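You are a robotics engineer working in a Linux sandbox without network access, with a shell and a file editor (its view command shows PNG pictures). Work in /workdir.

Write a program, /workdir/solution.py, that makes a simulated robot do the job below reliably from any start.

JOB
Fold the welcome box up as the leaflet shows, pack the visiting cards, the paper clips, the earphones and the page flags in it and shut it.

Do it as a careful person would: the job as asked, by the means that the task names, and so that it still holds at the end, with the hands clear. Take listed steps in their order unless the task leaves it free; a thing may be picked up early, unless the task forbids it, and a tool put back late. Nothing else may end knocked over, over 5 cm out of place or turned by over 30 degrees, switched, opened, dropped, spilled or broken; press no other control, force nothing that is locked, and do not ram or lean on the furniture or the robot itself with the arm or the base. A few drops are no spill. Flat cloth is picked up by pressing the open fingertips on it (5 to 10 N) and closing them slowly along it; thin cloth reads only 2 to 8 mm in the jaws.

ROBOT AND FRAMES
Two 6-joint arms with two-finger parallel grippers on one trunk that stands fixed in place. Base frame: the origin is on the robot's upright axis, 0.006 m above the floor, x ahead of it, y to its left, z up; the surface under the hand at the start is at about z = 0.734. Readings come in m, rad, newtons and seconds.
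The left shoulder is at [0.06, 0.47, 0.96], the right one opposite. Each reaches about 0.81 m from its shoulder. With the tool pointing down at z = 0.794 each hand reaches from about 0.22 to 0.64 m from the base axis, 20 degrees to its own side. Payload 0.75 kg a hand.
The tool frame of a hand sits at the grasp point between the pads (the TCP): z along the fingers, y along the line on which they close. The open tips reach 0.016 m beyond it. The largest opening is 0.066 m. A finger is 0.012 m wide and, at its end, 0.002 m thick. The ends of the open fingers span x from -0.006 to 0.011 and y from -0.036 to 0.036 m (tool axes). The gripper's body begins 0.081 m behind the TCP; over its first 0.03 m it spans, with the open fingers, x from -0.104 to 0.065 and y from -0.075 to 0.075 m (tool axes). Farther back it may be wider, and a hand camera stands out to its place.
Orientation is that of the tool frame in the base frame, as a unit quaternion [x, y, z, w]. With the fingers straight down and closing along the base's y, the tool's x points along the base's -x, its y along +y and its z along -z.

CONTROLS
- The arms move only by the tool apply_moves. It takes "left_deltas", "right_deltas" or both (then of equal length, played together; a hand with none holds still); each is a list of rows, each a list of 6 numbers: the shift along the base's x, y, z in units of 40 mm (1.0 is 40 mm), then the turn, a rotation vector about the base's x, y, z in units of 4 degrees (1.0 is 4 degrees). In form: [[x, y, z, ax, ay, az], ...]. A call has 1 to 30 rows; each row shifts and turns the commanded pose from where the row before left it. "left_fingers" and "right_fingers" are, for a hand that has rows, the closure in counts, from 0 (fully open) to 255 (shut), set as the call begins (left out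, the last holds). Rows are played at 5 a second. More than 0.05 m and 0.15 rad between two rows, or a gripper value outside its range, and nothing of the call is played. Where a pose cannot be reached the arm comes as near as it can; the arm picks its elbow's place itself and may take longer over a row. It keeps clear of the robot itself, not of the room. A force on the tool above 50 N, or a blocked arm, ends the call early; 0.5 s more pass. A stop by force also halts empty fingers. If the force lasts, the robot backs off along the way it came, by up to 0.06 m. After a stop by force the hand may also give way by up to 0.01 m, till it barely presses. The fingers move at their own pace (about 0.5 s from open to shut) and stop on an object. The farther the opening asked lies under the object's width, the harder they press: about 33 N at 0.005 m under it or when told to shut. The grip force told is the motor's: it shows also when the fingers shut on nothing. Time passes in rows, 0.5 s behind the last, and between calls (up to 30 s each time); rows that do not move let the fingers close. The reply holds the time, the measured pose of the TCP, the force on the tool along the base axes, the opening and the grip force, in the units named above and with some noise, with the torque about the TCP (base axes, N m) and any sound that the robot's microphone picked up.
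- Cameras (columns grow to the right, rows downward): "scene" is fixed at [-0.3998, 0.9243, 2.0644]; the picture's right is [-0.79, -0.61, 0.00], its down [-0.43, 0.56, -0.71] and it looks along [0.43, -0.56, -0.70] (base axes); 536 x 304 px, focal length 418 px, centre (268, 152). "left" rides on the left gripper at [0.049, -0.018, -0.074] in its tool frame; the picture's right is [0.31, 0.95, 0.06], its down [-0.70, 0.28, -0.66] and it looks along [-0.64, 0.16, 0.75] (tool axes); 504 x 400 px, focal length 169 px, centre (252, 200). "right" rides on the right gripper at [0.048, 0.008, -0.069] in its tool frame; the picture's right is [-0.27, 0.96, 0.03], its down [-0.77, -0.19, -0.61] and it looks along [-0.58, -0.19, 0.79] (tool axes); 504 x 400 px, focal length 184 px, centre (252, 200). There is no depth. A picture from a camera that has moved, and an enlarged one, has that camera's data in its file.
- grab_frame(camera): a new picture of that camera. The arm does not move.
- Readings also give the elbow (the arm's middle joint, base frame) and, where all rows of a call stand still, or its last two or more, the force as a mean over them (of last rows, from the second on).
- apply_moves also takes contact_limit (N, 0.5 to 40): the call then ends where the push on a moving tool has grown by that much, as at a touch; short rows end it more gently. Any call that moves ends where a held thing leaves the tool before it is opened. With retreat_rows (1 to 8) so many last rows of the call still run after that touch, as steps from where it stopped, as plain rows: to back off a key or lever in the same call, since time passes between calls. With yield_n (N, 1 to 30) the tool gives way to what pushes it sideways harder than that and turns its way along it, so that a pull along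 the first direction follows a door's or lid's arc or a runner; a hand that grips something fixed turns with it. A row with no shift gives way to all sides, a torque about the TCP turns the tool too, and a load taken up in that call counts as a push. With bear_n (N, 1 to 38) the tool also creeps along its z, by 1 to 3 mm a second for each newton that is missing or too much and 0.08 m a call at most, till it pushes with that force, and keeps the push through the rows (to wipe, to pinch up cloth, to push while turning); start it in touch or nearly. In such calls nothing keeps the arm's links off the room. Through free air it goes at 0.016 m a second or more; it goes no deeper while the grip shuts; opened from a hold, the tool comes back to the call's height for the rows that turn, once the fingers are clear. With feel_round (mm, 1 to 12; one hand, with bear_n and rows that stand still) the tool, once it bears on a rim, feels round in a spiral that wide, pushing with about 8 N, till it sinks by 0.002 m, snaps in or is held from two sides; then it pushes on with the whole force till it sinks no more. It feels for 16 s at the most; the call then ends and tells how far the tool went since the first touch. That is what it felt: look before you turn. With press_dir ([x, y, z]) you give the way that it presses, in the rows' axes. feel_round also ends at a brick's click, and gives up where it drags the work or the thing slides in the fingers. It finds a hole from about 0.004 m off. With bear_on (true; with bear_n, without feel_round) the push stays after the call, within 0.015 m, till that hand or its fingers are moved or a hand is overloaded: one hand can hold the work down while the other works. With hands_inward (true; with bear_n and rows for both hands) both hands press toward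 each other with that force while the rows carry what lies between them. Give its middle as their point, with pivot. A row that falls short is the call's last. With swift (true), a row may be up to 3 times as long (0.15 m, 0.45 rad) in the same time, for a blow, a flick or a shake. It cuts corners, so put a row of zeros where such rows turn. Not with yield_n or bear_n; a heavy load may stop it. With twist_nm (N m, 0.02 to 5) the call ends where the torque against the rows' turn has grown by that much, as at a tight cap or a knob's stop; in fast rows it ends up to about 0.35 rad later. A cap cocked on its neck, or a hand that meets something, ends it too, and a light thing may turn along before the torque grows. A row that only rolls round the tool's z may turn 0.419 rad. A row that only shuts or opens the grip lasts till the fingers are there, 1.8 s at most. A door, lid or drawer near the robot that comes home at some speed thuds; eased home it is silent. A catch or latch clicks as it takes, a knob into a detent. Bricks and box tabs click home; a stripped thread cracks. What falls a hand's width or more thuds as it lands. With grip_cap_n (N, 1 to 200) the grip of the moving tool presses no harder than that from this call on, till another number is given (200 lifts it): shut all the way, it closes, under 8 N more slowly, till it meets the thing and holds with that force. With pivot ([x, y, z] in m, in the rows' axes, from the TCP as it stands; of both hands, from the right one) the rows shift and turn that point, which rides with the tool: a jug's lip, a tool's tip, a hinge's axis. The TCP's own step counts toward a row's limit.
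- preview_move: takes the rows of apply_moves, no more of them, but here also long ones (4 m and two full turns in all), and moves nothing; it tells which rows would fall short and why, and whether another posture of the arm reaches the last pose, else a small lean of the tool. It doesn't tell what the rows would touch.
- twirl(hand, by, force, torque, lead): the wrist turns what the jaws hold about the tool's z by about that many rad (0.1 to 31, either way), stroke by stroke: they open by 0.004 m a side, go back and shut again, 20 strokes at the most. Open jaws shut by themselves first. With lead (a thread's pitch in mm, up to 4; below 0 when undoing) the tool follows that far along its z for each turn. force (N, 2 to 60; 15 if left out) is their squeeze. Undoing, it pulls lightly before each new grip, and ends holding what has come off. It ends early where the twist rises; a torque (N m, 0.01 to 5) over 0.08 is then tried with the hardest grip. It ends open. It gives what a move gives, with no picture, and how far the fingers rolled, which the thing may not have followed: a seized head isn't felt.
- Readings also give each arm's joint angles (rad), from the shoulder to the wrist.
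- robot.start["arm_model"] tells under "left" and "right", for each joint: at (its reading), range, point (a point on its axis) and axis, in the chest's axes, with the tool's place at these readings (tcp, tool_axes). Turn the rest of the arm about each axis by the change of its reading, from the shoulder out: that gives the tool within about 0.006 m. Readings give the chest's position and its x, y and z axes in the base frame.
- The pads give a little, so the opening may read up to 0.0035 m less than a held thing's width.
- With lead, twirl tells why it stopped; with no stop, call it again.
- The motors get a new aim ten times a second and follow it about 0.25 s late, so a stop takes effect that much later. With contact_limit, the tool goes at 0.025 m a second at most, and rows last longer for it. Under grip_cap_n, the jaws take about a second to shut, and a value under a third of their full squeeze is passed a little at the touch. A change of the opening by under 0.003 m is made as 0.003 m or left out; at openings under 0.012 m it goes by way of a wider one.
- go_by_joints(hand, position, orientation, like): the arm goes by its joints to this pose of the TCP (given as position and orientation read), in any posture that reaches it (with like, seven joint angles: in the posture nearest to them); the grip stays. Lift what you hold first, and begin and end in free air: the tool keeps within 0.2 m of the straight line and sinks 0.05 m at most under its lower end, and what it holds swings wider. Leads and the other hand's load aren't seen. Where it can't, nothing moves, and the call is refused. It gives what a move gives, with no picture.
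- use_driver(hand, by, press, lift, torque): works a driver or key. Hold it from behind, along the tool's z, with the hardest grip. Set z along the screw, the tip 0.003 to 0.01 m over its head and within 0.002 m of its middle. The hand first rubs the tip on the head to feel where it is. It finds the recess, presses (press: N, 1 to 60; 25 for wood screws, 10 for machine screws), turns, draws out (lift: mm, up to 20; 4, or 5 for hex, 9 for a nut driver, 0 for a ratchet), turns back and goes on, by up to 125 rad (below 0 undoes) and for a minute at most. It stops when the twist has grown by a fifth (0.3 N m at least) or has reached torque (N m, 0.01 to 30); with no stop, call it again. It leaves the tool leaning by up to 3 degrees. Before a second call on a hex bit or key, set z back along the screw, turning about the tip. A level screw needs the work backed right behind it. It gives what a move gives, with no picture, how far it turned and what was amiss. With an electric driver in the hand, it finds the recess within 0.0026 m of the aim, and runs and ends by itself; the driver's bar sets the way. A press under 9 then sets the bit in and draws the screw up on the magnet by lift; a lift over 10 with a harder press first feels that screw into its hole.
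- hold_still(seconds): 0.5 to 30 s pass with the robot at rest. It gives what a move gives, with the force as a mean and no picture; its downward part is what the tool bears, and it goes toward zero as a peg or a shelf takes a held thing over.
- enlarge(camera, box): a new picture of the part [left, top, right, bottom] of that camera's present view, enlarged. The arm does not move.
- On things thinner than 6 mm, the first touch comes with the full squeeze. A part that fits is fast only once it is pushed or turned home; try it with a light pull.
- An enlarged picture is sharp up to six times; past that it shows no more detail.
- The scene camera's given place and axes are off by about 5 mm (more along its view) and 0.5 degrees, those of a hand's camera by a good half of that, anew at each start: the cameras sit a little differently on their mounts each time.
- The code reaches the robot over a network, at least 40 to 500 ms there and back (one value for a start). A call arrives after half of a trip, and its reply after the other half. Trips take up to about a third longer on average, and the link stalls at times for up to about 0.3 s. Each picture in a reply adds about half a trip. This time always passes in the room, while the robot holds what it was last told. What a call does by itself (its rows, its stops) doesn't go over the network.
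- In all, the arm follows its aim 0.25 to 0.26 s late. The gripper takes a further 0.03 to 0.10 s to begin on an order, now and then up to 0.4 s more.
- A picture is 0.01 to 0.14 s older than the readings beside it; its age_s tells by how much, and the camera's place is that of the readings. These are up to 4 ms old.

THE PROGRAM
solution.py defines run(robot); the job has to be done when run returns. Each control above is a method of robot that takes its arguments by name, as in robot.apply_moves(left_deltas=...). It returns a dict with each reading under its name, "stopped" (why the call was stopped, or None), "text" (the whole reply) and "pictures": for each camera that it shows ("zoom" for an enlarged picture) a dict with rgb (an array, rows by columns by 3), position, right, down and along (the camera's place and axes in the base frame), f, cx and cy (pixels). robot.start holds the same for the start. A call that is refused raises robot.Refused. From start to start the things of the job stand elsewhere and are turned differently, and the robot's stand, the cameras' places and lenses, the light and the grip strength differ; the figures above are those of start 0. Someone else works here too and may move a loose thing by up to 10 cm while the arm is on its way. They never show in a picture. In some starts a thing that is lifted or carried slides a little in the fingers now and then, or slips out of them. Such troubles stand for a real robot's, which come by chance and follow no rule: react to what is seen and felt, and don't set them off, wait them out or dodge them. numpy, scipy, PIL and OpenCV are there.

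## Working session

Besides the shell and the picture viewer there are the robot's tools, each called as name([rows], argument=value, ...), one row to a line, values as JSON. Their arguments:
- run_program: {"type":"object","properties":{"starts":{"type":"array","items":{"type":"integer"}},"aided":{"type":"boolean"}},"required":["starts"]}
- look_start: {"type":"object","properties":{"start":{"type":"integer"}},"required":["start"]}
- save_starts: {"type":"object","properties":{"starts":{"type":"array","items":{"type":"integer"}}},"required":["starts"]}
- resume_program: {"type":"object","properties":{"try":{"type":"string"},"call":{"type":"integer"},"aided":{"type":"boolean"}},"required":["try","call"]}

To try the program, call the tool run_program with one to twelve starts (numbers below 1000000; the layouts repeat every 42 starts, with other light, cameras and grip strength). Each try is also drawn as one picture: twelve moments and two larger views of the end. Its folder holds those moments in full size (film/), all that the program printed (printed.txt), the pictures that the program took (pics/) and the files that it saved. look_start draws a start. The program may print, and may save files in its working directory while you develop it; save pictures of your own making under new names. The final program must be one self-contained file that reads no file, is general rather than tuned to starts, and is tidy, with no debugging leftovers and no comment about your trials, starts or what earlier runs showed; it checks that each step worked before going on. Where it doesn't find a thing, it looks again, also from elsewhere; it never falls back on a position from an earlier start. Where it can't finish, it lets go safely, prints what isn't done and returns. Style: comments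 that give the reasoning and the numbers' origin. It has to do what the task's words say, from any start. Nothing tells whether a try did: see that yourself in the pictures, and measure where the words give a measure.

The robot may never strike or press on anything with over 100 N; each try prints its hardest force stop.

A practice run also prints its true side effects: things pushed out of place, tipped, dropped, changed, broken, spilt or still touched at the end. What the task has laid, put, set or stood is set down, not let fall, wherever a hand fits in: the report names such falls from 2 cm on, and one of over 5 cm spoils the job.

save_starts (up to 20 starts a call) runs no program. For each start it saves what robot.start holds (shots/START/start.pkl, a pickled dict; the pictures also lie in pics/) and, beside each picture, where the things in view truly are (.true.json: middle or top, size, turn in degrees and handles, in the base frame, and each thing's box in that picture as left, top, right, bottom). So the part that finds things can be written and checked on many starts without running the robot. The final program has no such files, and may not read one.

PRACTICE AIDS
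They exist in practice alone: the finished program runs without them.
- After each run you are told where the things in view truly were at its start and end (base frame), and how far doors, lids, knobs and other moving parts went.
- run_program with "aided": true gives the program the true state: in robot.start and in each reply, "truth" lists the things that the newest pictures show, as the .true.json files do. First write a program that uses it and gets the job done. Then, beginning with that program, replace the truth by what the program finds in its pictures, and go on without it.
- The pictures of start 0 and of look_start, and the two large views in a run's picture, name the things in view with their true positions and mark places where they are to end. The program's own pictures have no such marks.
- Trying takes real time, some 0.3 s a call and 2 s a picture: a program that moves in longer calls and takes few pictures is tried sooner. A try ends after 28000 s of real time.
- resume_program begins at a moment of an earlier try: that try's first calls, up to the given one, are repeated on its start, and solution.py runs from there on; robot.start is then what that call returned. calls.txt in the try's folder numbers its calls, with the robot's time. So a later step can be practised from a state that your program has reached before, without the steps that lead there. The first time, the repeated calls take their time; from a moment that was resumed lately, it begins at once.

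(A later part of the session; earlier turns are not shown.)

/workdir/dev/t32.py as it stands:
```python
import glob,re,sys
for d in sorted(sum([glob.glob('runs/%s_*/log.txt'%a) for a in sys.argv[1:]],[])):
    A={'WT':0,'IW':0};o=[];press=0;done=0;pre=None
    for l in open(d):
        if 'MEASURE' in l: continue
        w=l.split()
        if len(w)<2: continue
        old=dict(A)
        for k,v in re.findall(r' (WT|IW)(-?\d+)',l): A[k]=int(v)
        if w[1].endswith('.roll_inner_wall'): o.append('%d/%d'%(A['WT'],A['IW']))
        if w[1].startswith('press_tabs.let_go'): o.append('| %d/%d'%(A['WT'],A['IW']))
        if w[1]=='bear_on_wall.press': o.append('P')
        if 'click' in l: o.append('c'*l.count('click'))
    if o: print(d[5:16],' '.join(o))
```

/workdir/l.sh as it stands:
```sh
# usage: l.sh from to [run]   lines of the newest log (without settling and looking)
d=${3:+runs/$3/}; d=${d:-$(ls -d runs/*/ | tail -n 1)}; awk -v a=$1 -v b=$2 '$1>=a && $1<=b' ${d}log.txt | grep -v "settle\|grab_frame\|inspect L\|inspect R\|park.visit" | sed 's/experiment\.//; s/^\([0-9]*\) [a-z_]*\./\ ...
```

```bash
cd /workdir && ls && wc -l src/*.py
```

```text
dev
final_087.py
final_098.py
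fing.pkl
fr.pkl
l.sh
l2.sh
log.pkl
mk.sh
mont.py
p.sh
pics
pk.pkl
runs
shots
solution.py
src
src_old60
src_old72
src_old75
src_old77
src_old82
src_old83
src_old85
src_old86
src_old87
src_old98
st.sh
start0
state.pkl
v.sh
   474 src/a_motion.py
   367 src/b_vision.py
   137 src/c_eyes.py
   788 src/d_fold.py
   295 src/e_pack.py
     4 src/f_main.py
  2065 total
```

```bash
cd /workdir && sh l.sh 335 372 100_start122; python3 dev/t32.py 100; diff -r src src_old98
```

```text
335 TRACK True err 0,5,0.5 at 394,-5,0 t737
336 roll_and_press R 38,-195,109.1 e0,0,-1 F-7,-2,2 w0.0 RS90 box0,-5,-1 tilt1 
337 roll_inner_wall R 36,-185,54.2 e-2,0,-1 F2,1,-3 
338 push_wall_upright R 34,-139,58.9 e-4,3,-1 f0,2,0 F6,3,-2 w15.8 
339 push_wall_upright R 36,-127,67.0 e-2,3,0 f0,2,0 F-1,-1,-3 w33.1 
340 push_wall_upright R 37,-112,73.8 e-1,3,2 f0,2,0 F2,1,-3 w50.0 RF88 FW61 
341 push_wall_upright R 35,-95,75.5 e-3,0,-1 f0,2,0 F5,4,-4 w50.0 RF89 RB60 FW74 
342 push_wall_upright R 35,-84,40.1 e-3,2,1 f0,3,0 F7,5,-2 LF90 RF90 FW90 WT28 IW3 BW2 box0,-5,-1 tilt2 
343 roll_inner_wall R 35,-69,74.8 e-3,5,-0 f0,6,-2 F-1,1,-4 w37.4 RB61 box1,-3,0 
344 insist R 34,-69,74.6 e-4,5,-0 f0,3,-2 F-1,0,-3 RB60 
345 insist R 36,-72,73.8 e-2,2,-1 f0,0,-1 F-1,-1,-4 FW88 
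346 roll_inner_wall R 36,-72,67.6 e-2,5,1 f0,7,-4 F1,3,-1 w27.7 FW90 WT31 box0,-3,0 
347 insist R 36,-72,67.5 e-2,5,1 f0,4,-4 F0,2,-1 RB59 
348 insist R 36,-72,67.7 e-2,5,2 f0,1,-3 F-2,-1,-0 
349 insist R 37,-73,67.1 e-1,4,1 f0,-2,-3 F-3,-2,0 RS91 LB78 RB58 
350 insist R 44,-81,66.3 e6,-4,0 f0,-5,-2 F-2,-1,0 RF89 LB77 RB57 FW85 WT27 IW2 BW1 box2,-3,0 tilt1 
351 insist R 44,-81,66.2 e6,-4,0 f0,-2,-3 F-3,0,0 box2,-2,0 tilt1 
352 insist R 44,-80,65.4 e6,-3,-1 f0,1,-4 F-5,1,2 RF90 FW86 box2,-2,0 
353 roll_inner_wall R 42,-73,62.8 e4,-3,1 f0,5,-6 F0,6,-2 w27.4 RB56 FW90 WT36 IW3 box1,-3,-1 
354 roll_inner_wall R 43,-70,59.6 e5,-5,3 f0,2,-6 F2,6,-5 w30.2 LB78 RB58 FW91 WT48 IW6 box2,-1,0 
355 insist R 44,-69,59.4 e6,-5,3 f0,5,-7 F-1,7,-4 WT49 
356 insist R 44,-69,59.1 e6,-4,3 f0,7,-9 F1,9,-4 LB79 WT51 
357 roll_inner_wall R 47,-62,55.4 e9,-7,4 f0,2,-4 F6,10,-11 w35.6 LB81 RB60 FW90 WT68 IW8 box4,3,1 
358 insist R 47,-62,55.1 e9,-7,4 f0,4,-6 F5,12,-11 WT69 IW9 
359 insist R 47,-61,55.0 e9,-6,4 f0,6,-8 F0,10,-14 RB61 WT70 IW10 
360 insist R 47,-61,54.9 e9,-6,3 f0,7,-9 F1,11,-13 IW11 
361 roll_inner_wall R 53,-54,54.3 e15,-9,11 f0,1,-3 F6,13,-15 w45.7 LB84 RB65 WT72 IW13 box10,9,1 
362 insist R 53,-54,54.1 e15,-9,11 f0,3,-5 F4,12,-16 WT73 IW14 box10,10,1 
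363 insist R 54,-53,53.0 e16,-9,10 f0,5,-7 F6,16,-18 LB85 WT74 IW18 box10,10,2 
364 insist R 55,-53,52.6 e17,-8,9 f0,6,-9 F5,15,-18 RB66 IW20 
365 release_wall R 47,-42,50.1 e9,2,7 F0,2,-7 w65.9 RS92 LB119 RB98 IW15 box5,31,0 
366 release_wall R 38,-44,140.6 e0,0,-3 F-1,0,4 RF89 LB120 FW55 WT42 IW6 box4,31,0 
366 TROUBLE Trouble('the inner wall has jammed')
367 stand_clear R 38,-44,141.1 e0,0,1 F1,1,3 w65.9 
368 stand_clear R 38,-44,141.1 e0,0,1 F1,1,4 
369 stand_clear R 38,-44,141.1 e0,0,1 F1,1,4 
372 stand_clear L -2,93,35.6 e-2,-1,0 F4,-2,-6 w49.7 LS90 LF88 LB140 RB104 FW54 box2,38,-5 
100_start0/ 30/1 30/1 36/2 48/4 68/7 89/7 94/10 98/19 98/37 98/47 | 70/110 P cc P
100_start11 28/1 30/2 33/2 47/4 63/7 70/23 72/33 75/48 81/55 86/65 | 71/109 P cc P
100_start11 28/2 30/2 36/2 44/4 59/6 70/15 73/26 75/46 81/56 85/62 | 70/110 P cc P
100_start12 22/1 28/3 31/3 36/3 48/6 68/8 72/13 42/6 42/6 42/6 54/7 65/9 71/15 74/19 93/24 99/31 98/58 | 66/114 P cc P
100_start23 21/4 25/4 29/4 38/7 52/9 67/10 72/15 75/26 99/31 99/57 | 68/112 P cc P
100_start39 19/7 24/9 27/9 33/10 42/12 68/16 74/27 87/35 98/41 98/57 | 72/109 P cc P
diff -r src/d_fold.py src_old98/d_fold.py
343,347c343,344
<         # The bends of the two top creases, how far beyond them the finger pushes, and a lean that keeps the outer
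<         # finger below the wall's top. The creases are 6.5 mm apart, and the one that gives first takes the whole
<         # bend. That has to be the outer one, so the finger begins close by, where its lever is 1.5 times as long.
<         for top, inner, out, lean in ((24, 12, 20, 68), (30, 15, 11, 66), (50, 18, 12, 54), (70, 20, 15, 38), (82, 18, 24, 25),
<                                       (90, 20, 35, 20), (92, 38, 35, 14), (92, 53, 35, 8), (92, 64, 35, 5)):
---
>         # The bends of the two top creases, and a lean that keeps the outer finger below the wall's top.
>         for top, inner, lean in ((42, 13, 53), (60, 15, 38), (77, 15, 26), (90, 20, 20), (92, 38, 14), (92, 53, 8), (92, 64, 5)):
349c346
<             point = ridge + 6.5 * bearing(90 - wall - top) + out * bearing(90 - wall - top - inner) - 2 * ahead
---
>             point = ridge + 6.5 * bearing(90 - wall - top) + 35 * bearing(90 - wall - top - inner) - 2 * ahead
351,352c348
<             push = 120 / (6.5 + out)      # a crease resists with about 120 N mm
<             arm.go(tool(180, 0, -lean), point, tip=(3, opening / 2, 16), force=push * ahead + 2 * EY, step=4, opening=opening)
---
>             arm.go(tool(180, 0, -lean), point, tip=(3, opening / 2, 16), force=3 * ahead + 2 * EY, step=4, opening=opening)
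427c423
<         Tells whether the first push did it. A stiff crease gives way only slowly, so the harder pushes last longer.
---
>         Tells whether they are home. A stiff crease at the wall's top gives way only slowly, so harder pushes last longer.
429c425
<         for again, (newtons, seconds) in enumerate(((18, 0.5), (24, 2), (30, 8), (36, 15), (22, 0.5))):
---
>         for newtons, seconds in ((18, 0.5), (24, 2), (30, 8), (36, 15), (22, 0.5)):
442c438
<                 return not again
---
>                 return True
446,449c442
<         """The back hand leaves the ears and presses the tabs home.
< 
<         Over several pushes it creeps toward the wall's outer edge, where it has no lever: then it is set anew for another round.
<         """
---
>         """The back hand leaves the ears for the wall's top. The box creeps under it, so for each round it is set anew."""
455c448
<             at_once = self.work_tabs_in()
---
>             home = self.work_tabs_in()
457,460c450,452
<             if at_once:
<                 break
<         if not self.tabs_are_in():
<             raise Trouble('the tabs have not clicked into their slots')
---
>             if home:
>                 return
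>         raise Trouble('the tabs have not clicked into their slots')
```

```bash
cd /workdir && sed -n 1,520p src/d_fold.py
```

```text
# ======================================================================== folding
# All places are in the box's frame and follow from the creases in BLANK: the side walls stand at x = +-86.5,
# the front and back wall at y = -+81.5, and all are about 50 high. Ways through free air pass 30 mm or more
# over them. The hands lean toward their own sides, as far as it takes to keep their 150 mm wide rails apart.

# A panel as the hand meets it: a point under its hinge, the way from there to its free edge, and how far that is.
Leaf = namedtuple('Leaf', 'name hinge out length')
BACK_WALL = Leaf('back wall', 81.5 * EY, EY, 49.1)
LID_HINGE = np.array([0.0, 81.5, 50.6])       # with the back wall upright
WALL_GRIP = np.array([0.0, -78.0, 15.0])      # the fingertips when they hold the finished front wall
ROLL_X = 38.0       # the inner wall is rolled off-centre, which leaves room for the other hand on its top
# Where the back hand presses on the rolled wall. It leans so far toward the robot because the
# robot keeps its two hands apart by their readings, with some 40 mm to spare.
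RIDGE, RIDGE_HAND = np.array([-66.0, -76.0, 54.0]), tool(90, -30, 24)
RIDGE_WAY = RIDGE + [(-10, 106, 46), (-10, 46, 30), (0, 0, 20)]       # past the other hand's rail
LID_WORK_Y = -105.0     # with the tray slid this far, the back hand reaches behind the lid and the front hand onto it
FLAP_HAND = tool(270, 0, -45)       # the front hand at the flap


def low_corner(axes, across=0.0):
    """The corner of a fingertip (12 mm wide) that is nearest the table."""
    return TIPS[0] + (6.0 if axes[2, 0] < 0 else -6.0), across, TIPS[2]


def outer_tip(axes, leaf):
    """The low corner of the open finger that is farther from the hinge."""
    return low_corner(axes, WIDE / 2 * np.sign(axes[:, 1] @ leaf.out))


def sweep(arm, leaf, axes, tip, stations, step=5.0):
    """Takes the tip round a hinge; a station is (angle, radius, force toward the hinge, force onward)."""
    aims = []
    for angle, radius, inward, onward in stations:
        spoke, ahead = cos(angle) * leaf.out + sin(angle) * EZ, cos(angle) * EZ - sin(angle) * leaf.out
        aims.append(Aim(leaf.hinge + radius * spoke, axes, tip, onward * ahead - inward * spoke))
    arm.follow(aims, step)
    return ahead


def bearing(angle):
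    """The direction that lies this far from upright toward the box's front."""
    return np.array([0.0, -sin(angle), cos(angle)])


class Job:
    """The steps of the job. Each goes by the angles that were last seen, so it can be begun again.

    `back` is the arm at the lid's end of the blank, `front` the other one, and `home` the work place.
    """

    def __init__(self, rig):
        self.rig, self.eyes = rig, Eyes(rig)
        self.angles, self.packer = self.eyes.angles, Packer(rig, self.eyes)
        self.back = self.front = self.home = self.foothold = None

    # ---------------------------------------------------------------- what the steps share

    def end(self, arm):
        """The sign of y at this arm's end of the box."""
        return 1 if arm is self.back else -1

    def inspect(self, arm, *creases, y=120):
        """Looks down on the box with a free hand: it creeps under every push, and its creases spring back.

        A list among the creases names two in a row, which are measured together.
        """
        chains, end = [names if isinstance(names, list) else [names] for names in creases], self.end(arm)
        for higher in (0, 30, 60):      # the other hand may hide too much, so there are two places at three heights
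            views = []
            for x in (-45, 30):
                arm.swing(tool(180, 0, (14 + higher / 6) * end), (x, (y + higher) * end, 170 + higher), opening=WIDE)
                views.append(self.eyes.view(arm))
            seen = self.eyes.track(views, sum(chains, []))
            for names in chains:
                self.eyes.measure(views, names)
            if seen and self.rig.holder and norm((self.rig.holder.where() - self.foothold)[:2]) > 20:
                raise Trouble('the box has slid from under the holding hand')
            if seen:
                return views
        raise Trouble('the box is not to be seen')

    def hold(self, arm, y, lean, opening=WIDE, flipped=False, x=0.0, newtons=32):
        """Holds the card down at (x, y), with the hand leaning toward its own side, out of the other's way.

        Leaned by 50 degrees, or by 45 if `flipped`, it would rest on a camera instead of its fingertips.
        With a friction of 0.3 at both table and fingers, 32 N stand the other hand's hardest push.
        """
        if self.rig.holder:
            self.let_go(self.rig.holder, 0 if self.rig.holder is arm else 100)
        axes = tool(90 * self.end(arm) * (-1 if flipped else 1), 0, lean * self.end(arm))
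        arm.swing(axes, (x, y, 100), low_corner(axes), opening=opening)
        arm.nudge(-91 * EZ)
        arm.settle()
        if not arm.touch():
            raise Trouble('there is no card under the holding hand')
        arm.press(-newtons * EZ)
        self.keep_holding(arm)

    def keep_holding(self, arm):
        """From now on this arm answers the other's pushes, and every look checks that it is still in its place."""
        self.rig.holder, self.foothold = arm, arm.where()

    def let_go(self, arm, away=100):
        """Eases the hold, rises, and draws back by `away` toward its own side."""
        self.rig.holder = None
        arm.nudge(ZERO, 90 * EZ, 110 * EZ + away * self.end(arm) * EY, force=ZERO)

    def pry(self, arm, leaf, axes, least=9, push=15, lift=4, y=120):
        """Bends a flat panel up by `least` degrees or more, so that a fingertip fits under its edge.

        No tip slides under 3 mm card. But a pad pressed on the card's edge takes it along by friction,
        and a crease bent by 40 degrees keeps about 12.
        """
        tip = outer_tip(axes, leaf)
        # The tip has to land close by: it sticks on the table, and over a long slide it jumps the edge.
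        for gap in until(lambda: self.angles[leaf.name] >= least, (3, 4.5, 2, 3, 6, 3), 'a panel would not come off the table'):
            spot, before = leaf.hinge + (leaf.length + gap) * leaf.out, self.rig.frame
            arm.swing(axes, spot + 80 * EZ, tip, opening=WIDE)
            arm.nudge(-74 * EZ)
            arm.settle()
            # The blank may overhang the table, and then there is nothing to rest the tip on.
            rest = -4 * EZ if arm.touch(reach=4) else ZERO
            arm.go(axes, spot + max(arm.where()[2], -1.5) * EZ, tip=tip, force=rest)
            arm.nudge(-2 * leaf.out, force=rest - 7 * leaf.out)
            arm.give_way(leaf.out)
            if (spot - arm.where()) @ leaf.out < gap + 8:       # else the tip has gone over the edge
                arm.nudge(ZERO, force=rest / 2 - push * leaf.out)
                felt = leaf._replace(hinge=arm.where() - leaf.length * leaf.out)
                # A crease resists most at about 20 degrees and then gives, so the push eases off from there.
                sweep(arm, felt, axes, tip, [(10, leaf.length, push, lift), (28, leaf.length, push, lift + 1),
                                             (40, leaf.length, 0.8 * push, lift), (40, leaf.length, 0.8 * push, lift),
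                                             (35, leaf.length + 8, 0, 0)], 4)
            else:
                arm.go(axes, spot + 8 * leaf.out + 5 * EZ, tip=tip)
            arm.nudge(70 * EZ + 30 * self.end(arm) * EY)
            self.angles[leaf.name] = 20     # here and below, the expected angle is the first guess for the look
            self.inspect(arm, leaf.name, y=y)
            # If the box has slid, the push was too hard; otherwise the pad has slipped and needs more.
            push += -2 if norm(self.rig.frame.to_base(spot) - before.to_base(spot)) > 6 else 2

    def fold(self, arm, leaf, axes, over, y=120):
        """Folds a pried panel to `over` degrees and holds it there; the crease keeps 0.7 of what exceeds some 20."""
        # Pushing 10 mm inside the free edge, the tip does not slip off it when the box creeps.
        tip, edge, radius = outer_tip(axes, leaf), leaf.length, leaf.length - 10
        arm.swing(axes, leaf.hinge + (edge + 5) * leaf.out + 80 * EZ, tip, opening=WIDE)
        arm.nudge(-76 * EZ)
        arm.settle(1.2)
        # Only a low edge has to be wedged up with a push.
        wedge = np.interp(self.angles[leaf.name], (15, 30), (1, 0))
        sweep(arm, leaf, axes, tip, [(4, edge - 5, 3 * wedge, 0), (15, edge - 5, 5 * wedge, 3), (30, edge - 7, 4 * wedge, 4)], 4)
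        # Up to about 50 degrees the edge may cling to the pad, and an arm that trails far behind its aim bears down on it.
        for angle in (45, 60):
            ahead = sweep(arm, leaf, axes, tip, [(angle, radius, 0, 4)], 4)
            for push in until(lambda: arm.lag() @ ahead < 5, (7, 10, 13, 16, 19), 'a panel has jammed against the finger'):
                arm.nudge(ZERO, force=push * ahead)
        ahead = sweep(arm, leaf, axes, tip, [(angle, radius, 0, 3) for angle in [*np.arange(75, over - 5, 15), over]])
        arm.insist([ahead], 6, within=3)
        self.rig.wait(15)       # the crease goes on setting for about that long
        sweep(arm, leaf, axes, tip, [(over - 20, radius + 4, 0, 0), (min(over - 20, 110), edge, 0, 0), (80, edge + 8, 0, 0)], 10)
        arm.go(axes, leaf.hinge + 15 * leaf.out + 90 * EZ, tip=tip)
        self.angles[leaf.name] = 0.7 * (over - 18)
        self.inspect(arm, leaf.name, y=y)

    # ---------------------------------------------------------------- making ready

    def look(self):
        """Finds the blank, calibrates on it, and gives each arm the end that is nearer to it."""
        self.eyes.find_blank()
        self.eyes.calibrate()
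        frame = self.rig.frame
        self.back, self.front = self.rig.arms[::frame.hand]
        self.home = Frame([WORK_X, 0, frame.origin[2]], 0, frame.hand)

    def make_room(self):
        """Clears the parts of the table that the blank passes over on its way to the work place."""
        swept = [np.float32([frame.to_base(panel.outline)[:, :2] for frame in (self.rig.frame, self.home)])
                 for panel in BLANK.values()]
        self.packer.clear([cv2.convexHull(corners.reshape(-1, 2)) for corners in swept])

    def drag(self, within=8):
        """Slides the flat blank to the work place, with the corners of the fingertips in its two slots.

        Pressing on the card is not enough: it may cling to the table more than to the fingers.
        """
        rig, arm, slots = self.rig, self.front, np.array([0.0, -75.3, 1.0])

        def there():
            return norm(rig.frame.origin - self.home.origin) < within and abs(rig.frame.yaw) < 0.3 * within

        for _ in until(there, range(6), 'the blank could not be slid to the work place'):
            if rig.holder:
                self.let_go(rig.holder)
            self.eyes.park(self.back)
            start = rig.frame
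            shift, yaw = start.from_base(self.home.origin), -start.yaw * start.hand
            way = [start.moved(*part * shift[:2], part * yaw) for part in np.linspace(0, 1, 5)]
            axes = min((tool(heading, 0, lean) for heading in (90, 270) for lean in (-36, -25, 25)),
                       key=lambda axes: max(arm.strain(Aim(slots, axes), frame) for frame in way))
            arm.swing(axes, slots + 60 * EZ, low_corner(axes), opening=WIDE)
            arm.nudge(-53 * EZ)
            arm.settle(1.2)
            arm.touch()
            arm.press(-6 * EZ)
            arm.grip(12)      # squeezed hard from edge to edge, card may buckle
            if arm.opening > 54:        # the card between the slots is 59 mm wide
                held = arm.where()
                # 5 mm up, the fingertips are clear of the table.
                aims = [Aim(frame.to_base(held + 5 * EZ), frame.tool_to_base(axes), low_corner(axes)) for frame in way]
                with suppress(Trouble):     # if the blank slips out, the look afterwards shows where it lies
                    arm.follow(aims, 5, frame=Frame())
                rig.frame = min(way[::-1], key=lambda frame: norm(frame.to_base(held) - start.to_base(arm.where())))
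                arm.nudge(-4 * EZ)
            arm.release()
            arm.nudge(20 * EZ, 60 * EZ)
            self.inspect(arm, y=60)

    # ---------------------------------------------------------------- leaflet 2 and 3: sides and ears

    def fold_sides(self):
        """Pries both sides off the table and folds them in. They rest at about 77 degrees; 64 will do for the ears."""
        arm = self.back
        grips = [(Leaf(('side', side), np.array([86.5 * side, 55, 0]), side * EX, 49.3), tool(90, 10 * side, 23 + 13 * side))
                 for side in (-1, 1)]
        for least in until(lambda: min(self.angles[name] for name in SIDE_WALLS) > 64, (9, 14, 18), 'a side would not stay up'):
            self.drag(20)
            for leaf, axes in grips:
                if self.angles[leaf.name] < least:
                    # Prying pushes hard: unless it is held on the line of the push, the blank turns away.
                    self.hold(self.front, 50, 40, 0, x=-25 * leaf.out[0])
                    self.inspect(arm, y=190)
                    self.pry(arm, leaf, axes, least, y=190)
            self.hold(self.front, -52, 45, newtons=24)
            self.inspect(arm)
            for leaf, axes in grips:
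                if self.angles[leaf.name] < 74:
                    self.fold(arm, leaf, axes, 132)       # at 135 the ears meet the flat walls

    def fold_ear(self, arm, side, over):
        """Turns an ear in round its upright crease.

        Pushed at its top, the ear would lean the side wall in and jam on the table. So the flat inner face of
        one finger starts it low down, and the hand then turns so that the finger's edge takes it on.
        """
        end = self.end(arm)

        def axes(angle):
            return tool(end * (90 + side * np.clip(15 + angle / 2, 0, 45)), 10 * side * np.clip(1.5 - angle / 90, 0, 1),
                        end * (28 if side > 0 else 8 + angle / 10))

        def station(angle, radius, height, across=15):
            point = side * (90 - radius * sin(angle)), end * (78 + radius * cos(angle)), height
            return Aim(point, axes(angle), (3, across * side * end, 16))

        tip = 3, WIDE / 2 * side * end, 16
        arm.swing(axes(-30), (126 * side, 122 * end, 90), tip, opening=WIDE)
        arm.go(axes(-30), (124 * side, 122 * end, 35), (116 * side, 122 * end, 14), tip=tip)
        arm.settle()
        arm.follow([station(-5, 44, 13, WIDE / 2)], 8)
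        # The side wall leans out, so the ear rises as it comes in, and the finger has to rise with it.
        arm.follow([station(angle, 44 + angle / 22, 13 + angle / 12) for angle in [*range(20, over, 14), over]], 8, opening=30)
        self.rig.wait(12)
        arm.follow([station(over - 30, 48, 28), station(75, 46, 35), station(70, 44, 90)], 15)

    def hold_for_ears(self, arm):
        """The other hand holds the base down while this one folds the ears at its end."""
        if arm is self.front:
            self.hold(self.back, 30, 38, 0)
        elif self.angles['front wall'] < 20:
            self.hold(self.front, -52, 45, newtons=24)
        else:       # over the raised front wall the hand has to stand steeper
            self.hold(self.front, -25, 26, flipped=True)
        self.inspect(arm)

    def fold_ears(self):
        """Folds the ears till they rest within 9 degrees of square: one that stands out comes down on its wall and jams it."""
        for arm, kind in ((self.back, 'back ear'), (self.front, 'front ear')):
            for side in (-1, 1):
                for over in until(lambda: self.angles[kind, side] > 81, (140, 146, 150), 'an ear would not stay in'):
                    if self.rig.holder in (None, arm):
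                        self.hold_for_ears(arm)
                    self.fold_ear(arm, side, over)
                    self.angles[kind, side] = 0.7 * (over - 14)
                    self.inspect(arm, ('side', side), (kind, side))

    # ---------------------------------------------------------------- leaflet 4 and 5: the double front wall

    def push_wall_upright(self, y, push):
        """From under the inner wall, spreads the fingers till the lower one holds the front wall's outside at `y`.

        Pushed at the far end alone, the weak crease at the wall's top would bend instead of the one at its foot.
        """
        arm = self.front
        # The fingers open at once, so they do it in steps: else the upper one would jump the inner wall's edge.
        for point, lean, opening in (((-142, 60), 40, 16), ((-130, 67), 50, 33), ((-115, 72), 60, 50), ((-95, 76), 66, 50)):
            arm.go(tool(180, 0, -lean), (ROLL_X, *point), tip=(3, opening / 2, 16), force=2 * EY, step=5, opening=opening)
        arm.go(tool(180, 0, -66), (ROLL_X, y, 39), tip=(3, -25, 16), force=push * EY, step=4)
        arm.insist([EY], 13, within=2.5)

    def raise_front_wall(self):
        """Pries the blank's front end up, gets the fingers under it and creases the wall, which then rests at about 52 degrees."""
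        arm, axes = self.front, tool(180, 0, -30)
        for least in until(lambda: self.angles['front wall'] > 33, (9, 14, 18), 'the front wall would not come up'):
            if self.rig.holder is not self.back:
                self.hold(self.back, 30, 38, 0)
                self.inspect(arm)
            self.pry(arm, Leaf('wall top', -112 * EY, -EY, 72.3), tool(180, 0, -12), least, push=10, lift=2)
            arm.swing(axes, (ROLL_X, -205, 50), opening=0)
            arm.go(axes, (ROLL_X, -195, 3))
            arm.settle(1.5)
            walls = Leaf('front wall', np.array([ROLL_X, -81.6, 0.0]), -EY, 102.7)
            sweep(arm, walls, axes, TIPS, [(2, 98, 2, 0), (15, 96, 3, 2), (30, 91, 2, 2)])
            self.push_wall_upright(-81, 6)
            self.rig.wait(12)
            arm.nudge(-50 * EY, -90 * EY + 40 * EZ, force=ZERO, step=10)
            self.angles.update({'front wall': 52, 'wall top': 23, 'inner wall': 5})
            self.let_go(self.back, 40)
            self.inspect(arm, 'front wall')

    def pin_ears(self):
        """Lays one finger on each back ear; drawn together, the ears hold both sides upright and the box down."""
        arm, axes, flank = self.back, tool(90, 0, 58), (22.4, 0, -29)       # the fingers' edge, 45 mm from their tips
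        arm.swing(axes, (0, 80, 110), flank, opening=WIDE)
        arm.nudge(-44 * EZ)
        arm.settle()
        arm.go(axes, (0, 80, 49), tip=flank, force=(0, -1, -8), step=3)
        # Until the ears stand on the base, a hard push wedges them apart and they swing out.
        for opening in (60, 54, 49, 44, 38):
            arm.go(axes, (0, 75 + opening / 15, arm.where()[2] - 2), tip=flank, force=(0, -1, -12), step=3, opening=opening)
        # The ears turn on their creases, so only the table's friction keeps the box from sliding.
        arm.press((0, -1, -27))
        if not 32 < arm.where()[2] < 43:        # 38 with the sides upright
            raise Trouble('the fingers have missed the back ears')
        self.keep_holding(arm)

    def roll_inner_wall(self):
        """One finger holds the front wall up from outside while the other turns the inner wall over the ears."""
        arm, wall = self.front, 86
        ridge = np.array([ROLL_X, -81.6, CARD / 2]) + 49.3 * bearing(90 - wall)
        arm.go(tool(180, 0, -40), (ROLL_X, -185, 55))
        self.push_wall_upright(ridge[1] - 1, 3)
        # The bends of the two top creases, how far beyond them the finger pushes, and a lean that keeps the outer
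        # finger below the wall's top. The creases are 6.5 mm apart, and the one that gives first takes the whole
        # bend. That has to be the outer one, so the finger begins close by, where its lever is 1.5 times as long.
        for top, inner, out, lean in ((24, 12, 20, 68), (30, 15, 11, 66), (50, 18, 12, 54), (70, 20, 15, 38), (82, 18, 24, 25),
                                      (90, 20, 35, 20), (92, 38, 35, 14), (92, 53, 35, 8), (92, 64, 35, 5)):
            ahead = bearing(-wall - top - inner)
            point = ridge + 6.5 * bearing(90 - wall - top) + out * bearing(90 - wall - top - inner) - 2 * ahead
            opening = (point[1] - ridge[1] + 2.5) / cos(lean)
            push = 120 / (6.5 + out)      # a crease resists with about 120 N mm
            arm.go(tool(180, 0, -lean), point, tip=(3, opening / 2, 16), force=push * ahead + 2 * EY, step=4, opening=opening)
            if not arm.insist([EY, EZ], 11, within=3) and norm(arm.lag()) > 16:
                raise Trouble('the inner wall has jammed')

    def pinch_walls(self):
        """Slides the fingers down over the rolled wall and pinches the inner wall against the outer one."""
        arm = self.front

        def tilt(angle, y, **options):
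            arm.go(tool(180, 0, -angle), *[(ROLL_X, y, np.clip(arm.where()[2], 5, 12))] * 5, force=-3 * EZ, **options)

        for _ in range(6):
            for down in range(10, 28, 3):       # no harder than it takes to wedge the fingers down over both walls
                arm.go(tool(180, 0, -4), (ROLL_X, -73, np.clip(arm.where()[2] - 2, 8, 22)), force=-down * EZ, step=3, opening=23)
                if arm.where()[2] < 10:
                    break
            tilt(-3, -74)
            tilt(-3, -76, opening=0)
            # Rocking shears the inner wall up, so that its tabs scrape on over the base. They are over
            # their slots once the jaws are as near as the three layers of card, and those lie about y = -78.4.
            for angle in (2, 6, 9, 2):
                tilt(angle, -78)
                if 6 < arm.opening < 9.5 and arm.where()[2] < 14:
                    arm.go(tool(180), arm.where(), force=-8 * EZ)
                    self.rig.frame = self.rig.frame.moved(0, arm.where()[1] + 78.4)
                    return
        raise Trouble('the tabs did not get over their slots')

    def tabs_are_in(self):
        """Each of the two tabs clicks as it enters its slot, where no camera sees it."""
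        return self.rig.sounds.count('click') >= 2

    def recentre(self):
        """The front hand slides the box back to the work place by its rolled wall; the other looks where it has got to."""
        arm = self.front
        arm.go(tool(180), *[np.append(arm.where()[:2], 10)] * 3, opening=15)      # the fingertips rise clear of the base
        arm.nudge(*[ZERO] * 5, opening=0)
        held, self.rig.frame = arm.where(), self.home
        arm.go(tool(180), held, held, step=5)
        arm.nudge(*[ZERO] * 3, opening=15)
        self.inspect(self.back)

    def get_on_wall(self):
        """The back hand comes in beside the other and lays the middle of its fingertips' 12 mm edge on the wall's top."""
        arm = self.back
        arm.swing(RIDGE_HAND, RIDGE_WAY[0], opening=0)
        arm.go(RIDGE_HAND, *RIDGE_WAY, step=15)
        arm.go(RIDGE_HAND, RIDGE_WAY[-1], RIDGE + 12 * EZ, step=8)
        arm.settle(1.2)
        arm.go(RIDGE_HAND, RIDGE - 6 * EZ, step=3)       # so far out, the tip trails its aim by that much

    def get_off_wall(self):
        """The back hand eases off, rises and leaves by the way it came."""
        self.back.nudge(ZERO, (RIDGE_WAY[-1][2] - self.back.aim().point[2]) * EZ, force=ZERO, step=15)
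        self.back.go(RIDGE_HAND, *RIDGE_WAY[::-1], step=15)

    def bear_on_wall(self, newtons):
        """The back hand presses on the wall's top, about square to its fingertips' edge; if they slide off, it aims anew."""
        def seated():
            _, y, z = self.back.where()       # the wall is 52 mm high; a tip that has slid off sinks by 10 mm or more
            return abs(y - RIDGE[1]) < 5 and 45 < z < 60

        for _ in range(4):
            if not seated():
                self.get_off_wall()
                self.recentre()
                self.get_on_wall()
            self.back.press(-newtons * bearing(-15))
            if seated():
                return
        raise Trouble('the fingertips keep sliding off the front wall')

    def work_tabs_in(self):
        """The pinch takes the tabs half a mm past their slots; as it opens, they spring back and are pressed in.

        Tells whether the first push did it. A stiff crease gives way only slowly, so the harder pushes last longer.
        """
        for again, (newtons, seconds) in enumerate(((18, 0.5), (24, 2), (30, 8), (36, 15), (22, 0.5))):
            if self.front.opening > 10:
                self.bear_on_wall(7)        # under a harder push, the tabs cling to the base and the jaws stall
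                self.front.nudge(*[ZERO] * 5, opening=0)
            self.bear_on_wall(newtons)
            self.rig.wait(seconds)
            if not self.tabs_are_in():      # a lighter pinch lets the inner wall slide down between the pads
                self.front.nudge(*[ZERO] * 5, opening=0, grip_cap_n=15)
            self.front.press(ZERO)      # else the hand would strike the base as it opens
            self.front.nudge(*[ZERO] * 5, opening=15, grip_cap_n=200)
            if self.tabs_are_in():
                self.bear_on_wall(36)       # a tab clicks as it enters; this pushes it home, well short of the robot's 50 N stop
                self.rig.wait(25)       # tight tabs creep in, by a tenth of a mm a second
                return not again
        return False

    def press_tabs(self):
        """The back hand leaves the ears and presses the tabs home.

        Over several pushes it creeps toward the wall's outer edge, where it has no lever: then it is set anew for another round.
        """
        self.let_go(self.back, 0)
        for again in range(3):
            if again or abs(self.rig.frame.origin[0] - WORK_X) > 15:     # 35 mm nearer, the leaning arm would meet the trunk
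                self.recentre()
            self.get_on_wall()
            at_once = self.work_tabs_in()
            self.get_off_wall()
            if at_once:
                break
        if not self.tabs_are_in():
            raise Trouble('the tabs have not clicked into their slots')

    def roll_and_press(self):
        """With the sides held upright by the back ears, rolls the inner wall over the front ears and presses its tabs in."""
        self.front.swing(tool(180, 0, -14), (0, -200, 170))
        self.inspect(self.back, *BACK_EARS)
        self.fold_ears()
        if self.rig.holder:
            self.let_go(self.front, 150)
        self.pin_ears()
        resting = {name: self.angles[name] for name in SIDE_WALLS + FRONT_EARS}
        self.angles.update(dict.fromkeys(SIDE_WALLS, 90))
        self.inspect(self.front)
        self.front.swing(tool(180, 0, -40), (ROLL_X, -195, 110), opening=0)
        self.angles.update(dict.fromkeys(FRONT_WALLS + FRONT_EARS, 90))
        self.rig.sounds.clear()
        try:
            self.roll_inner_wall()
            self.pinch_walls()
            self.press_tabs()
        finally:
            if self.tabs_are_in():
                self.release_wall()
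            else:       # the front wall springs back by about half, and would wedge itself between narrower fingers
                self.angles.update({**resting, **dict.fromkeys(FRONT_WALLS, 45)})
                self.release_wall(WIDE)

    def lock_front_wall(self):
        """Locks the double wall, unless its tabs are in already: rolling a locked wall would only shove the box about."""
        if not self.tabs_are_in():
            self.roll_and_press()
        self.eyes.park(self.back)
        self.inspect(self.front, y=60)

    # ---------------------------------------------------------------- leaflet 6 and 7: back wall, wings and flap

    def grip_wall(self, y):
        """The front hand takes the tray by its double wall and slides it to `y` from the work place."""
        arm, axes = self.front, tool(180, -8)
        arm.swing(axes, WALL_GRIP + 95 * EZ, opening=36)
        arm.nudge(-50 * EZ)
        arm.settle()
        arm.go(axes, WALL_GRIP, step=10)
        arm.nudge(*[ZERO] * 4, opening=3)
        if not 6 < arm.opening < 12:      # the wall is 9.5 mm thick
            raise Trouble('the hand missed the front wall')
        self.rig.frame = self.home.moved(0, y)
        arm.go(axes, WALL_GRIP, step=10)

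    def release_wall(self, opening=36):
        """The front hand opens and rises off the wall."""
        self.rig.holder = None
        self.front.nudge(ZERO, ZERO, force=ZERO, opening=opening)
        self.front.nudge(100 * EZ)

    def tuck_ears(self):
        """Bends the back ears fully in: the back wall jams under any that stands out."""
        arm = self.back
        self.grip_wall(LID_WORK_Y)
        self.inspect(arm, *BACK_EARS)
        for side in (1, -1):
```

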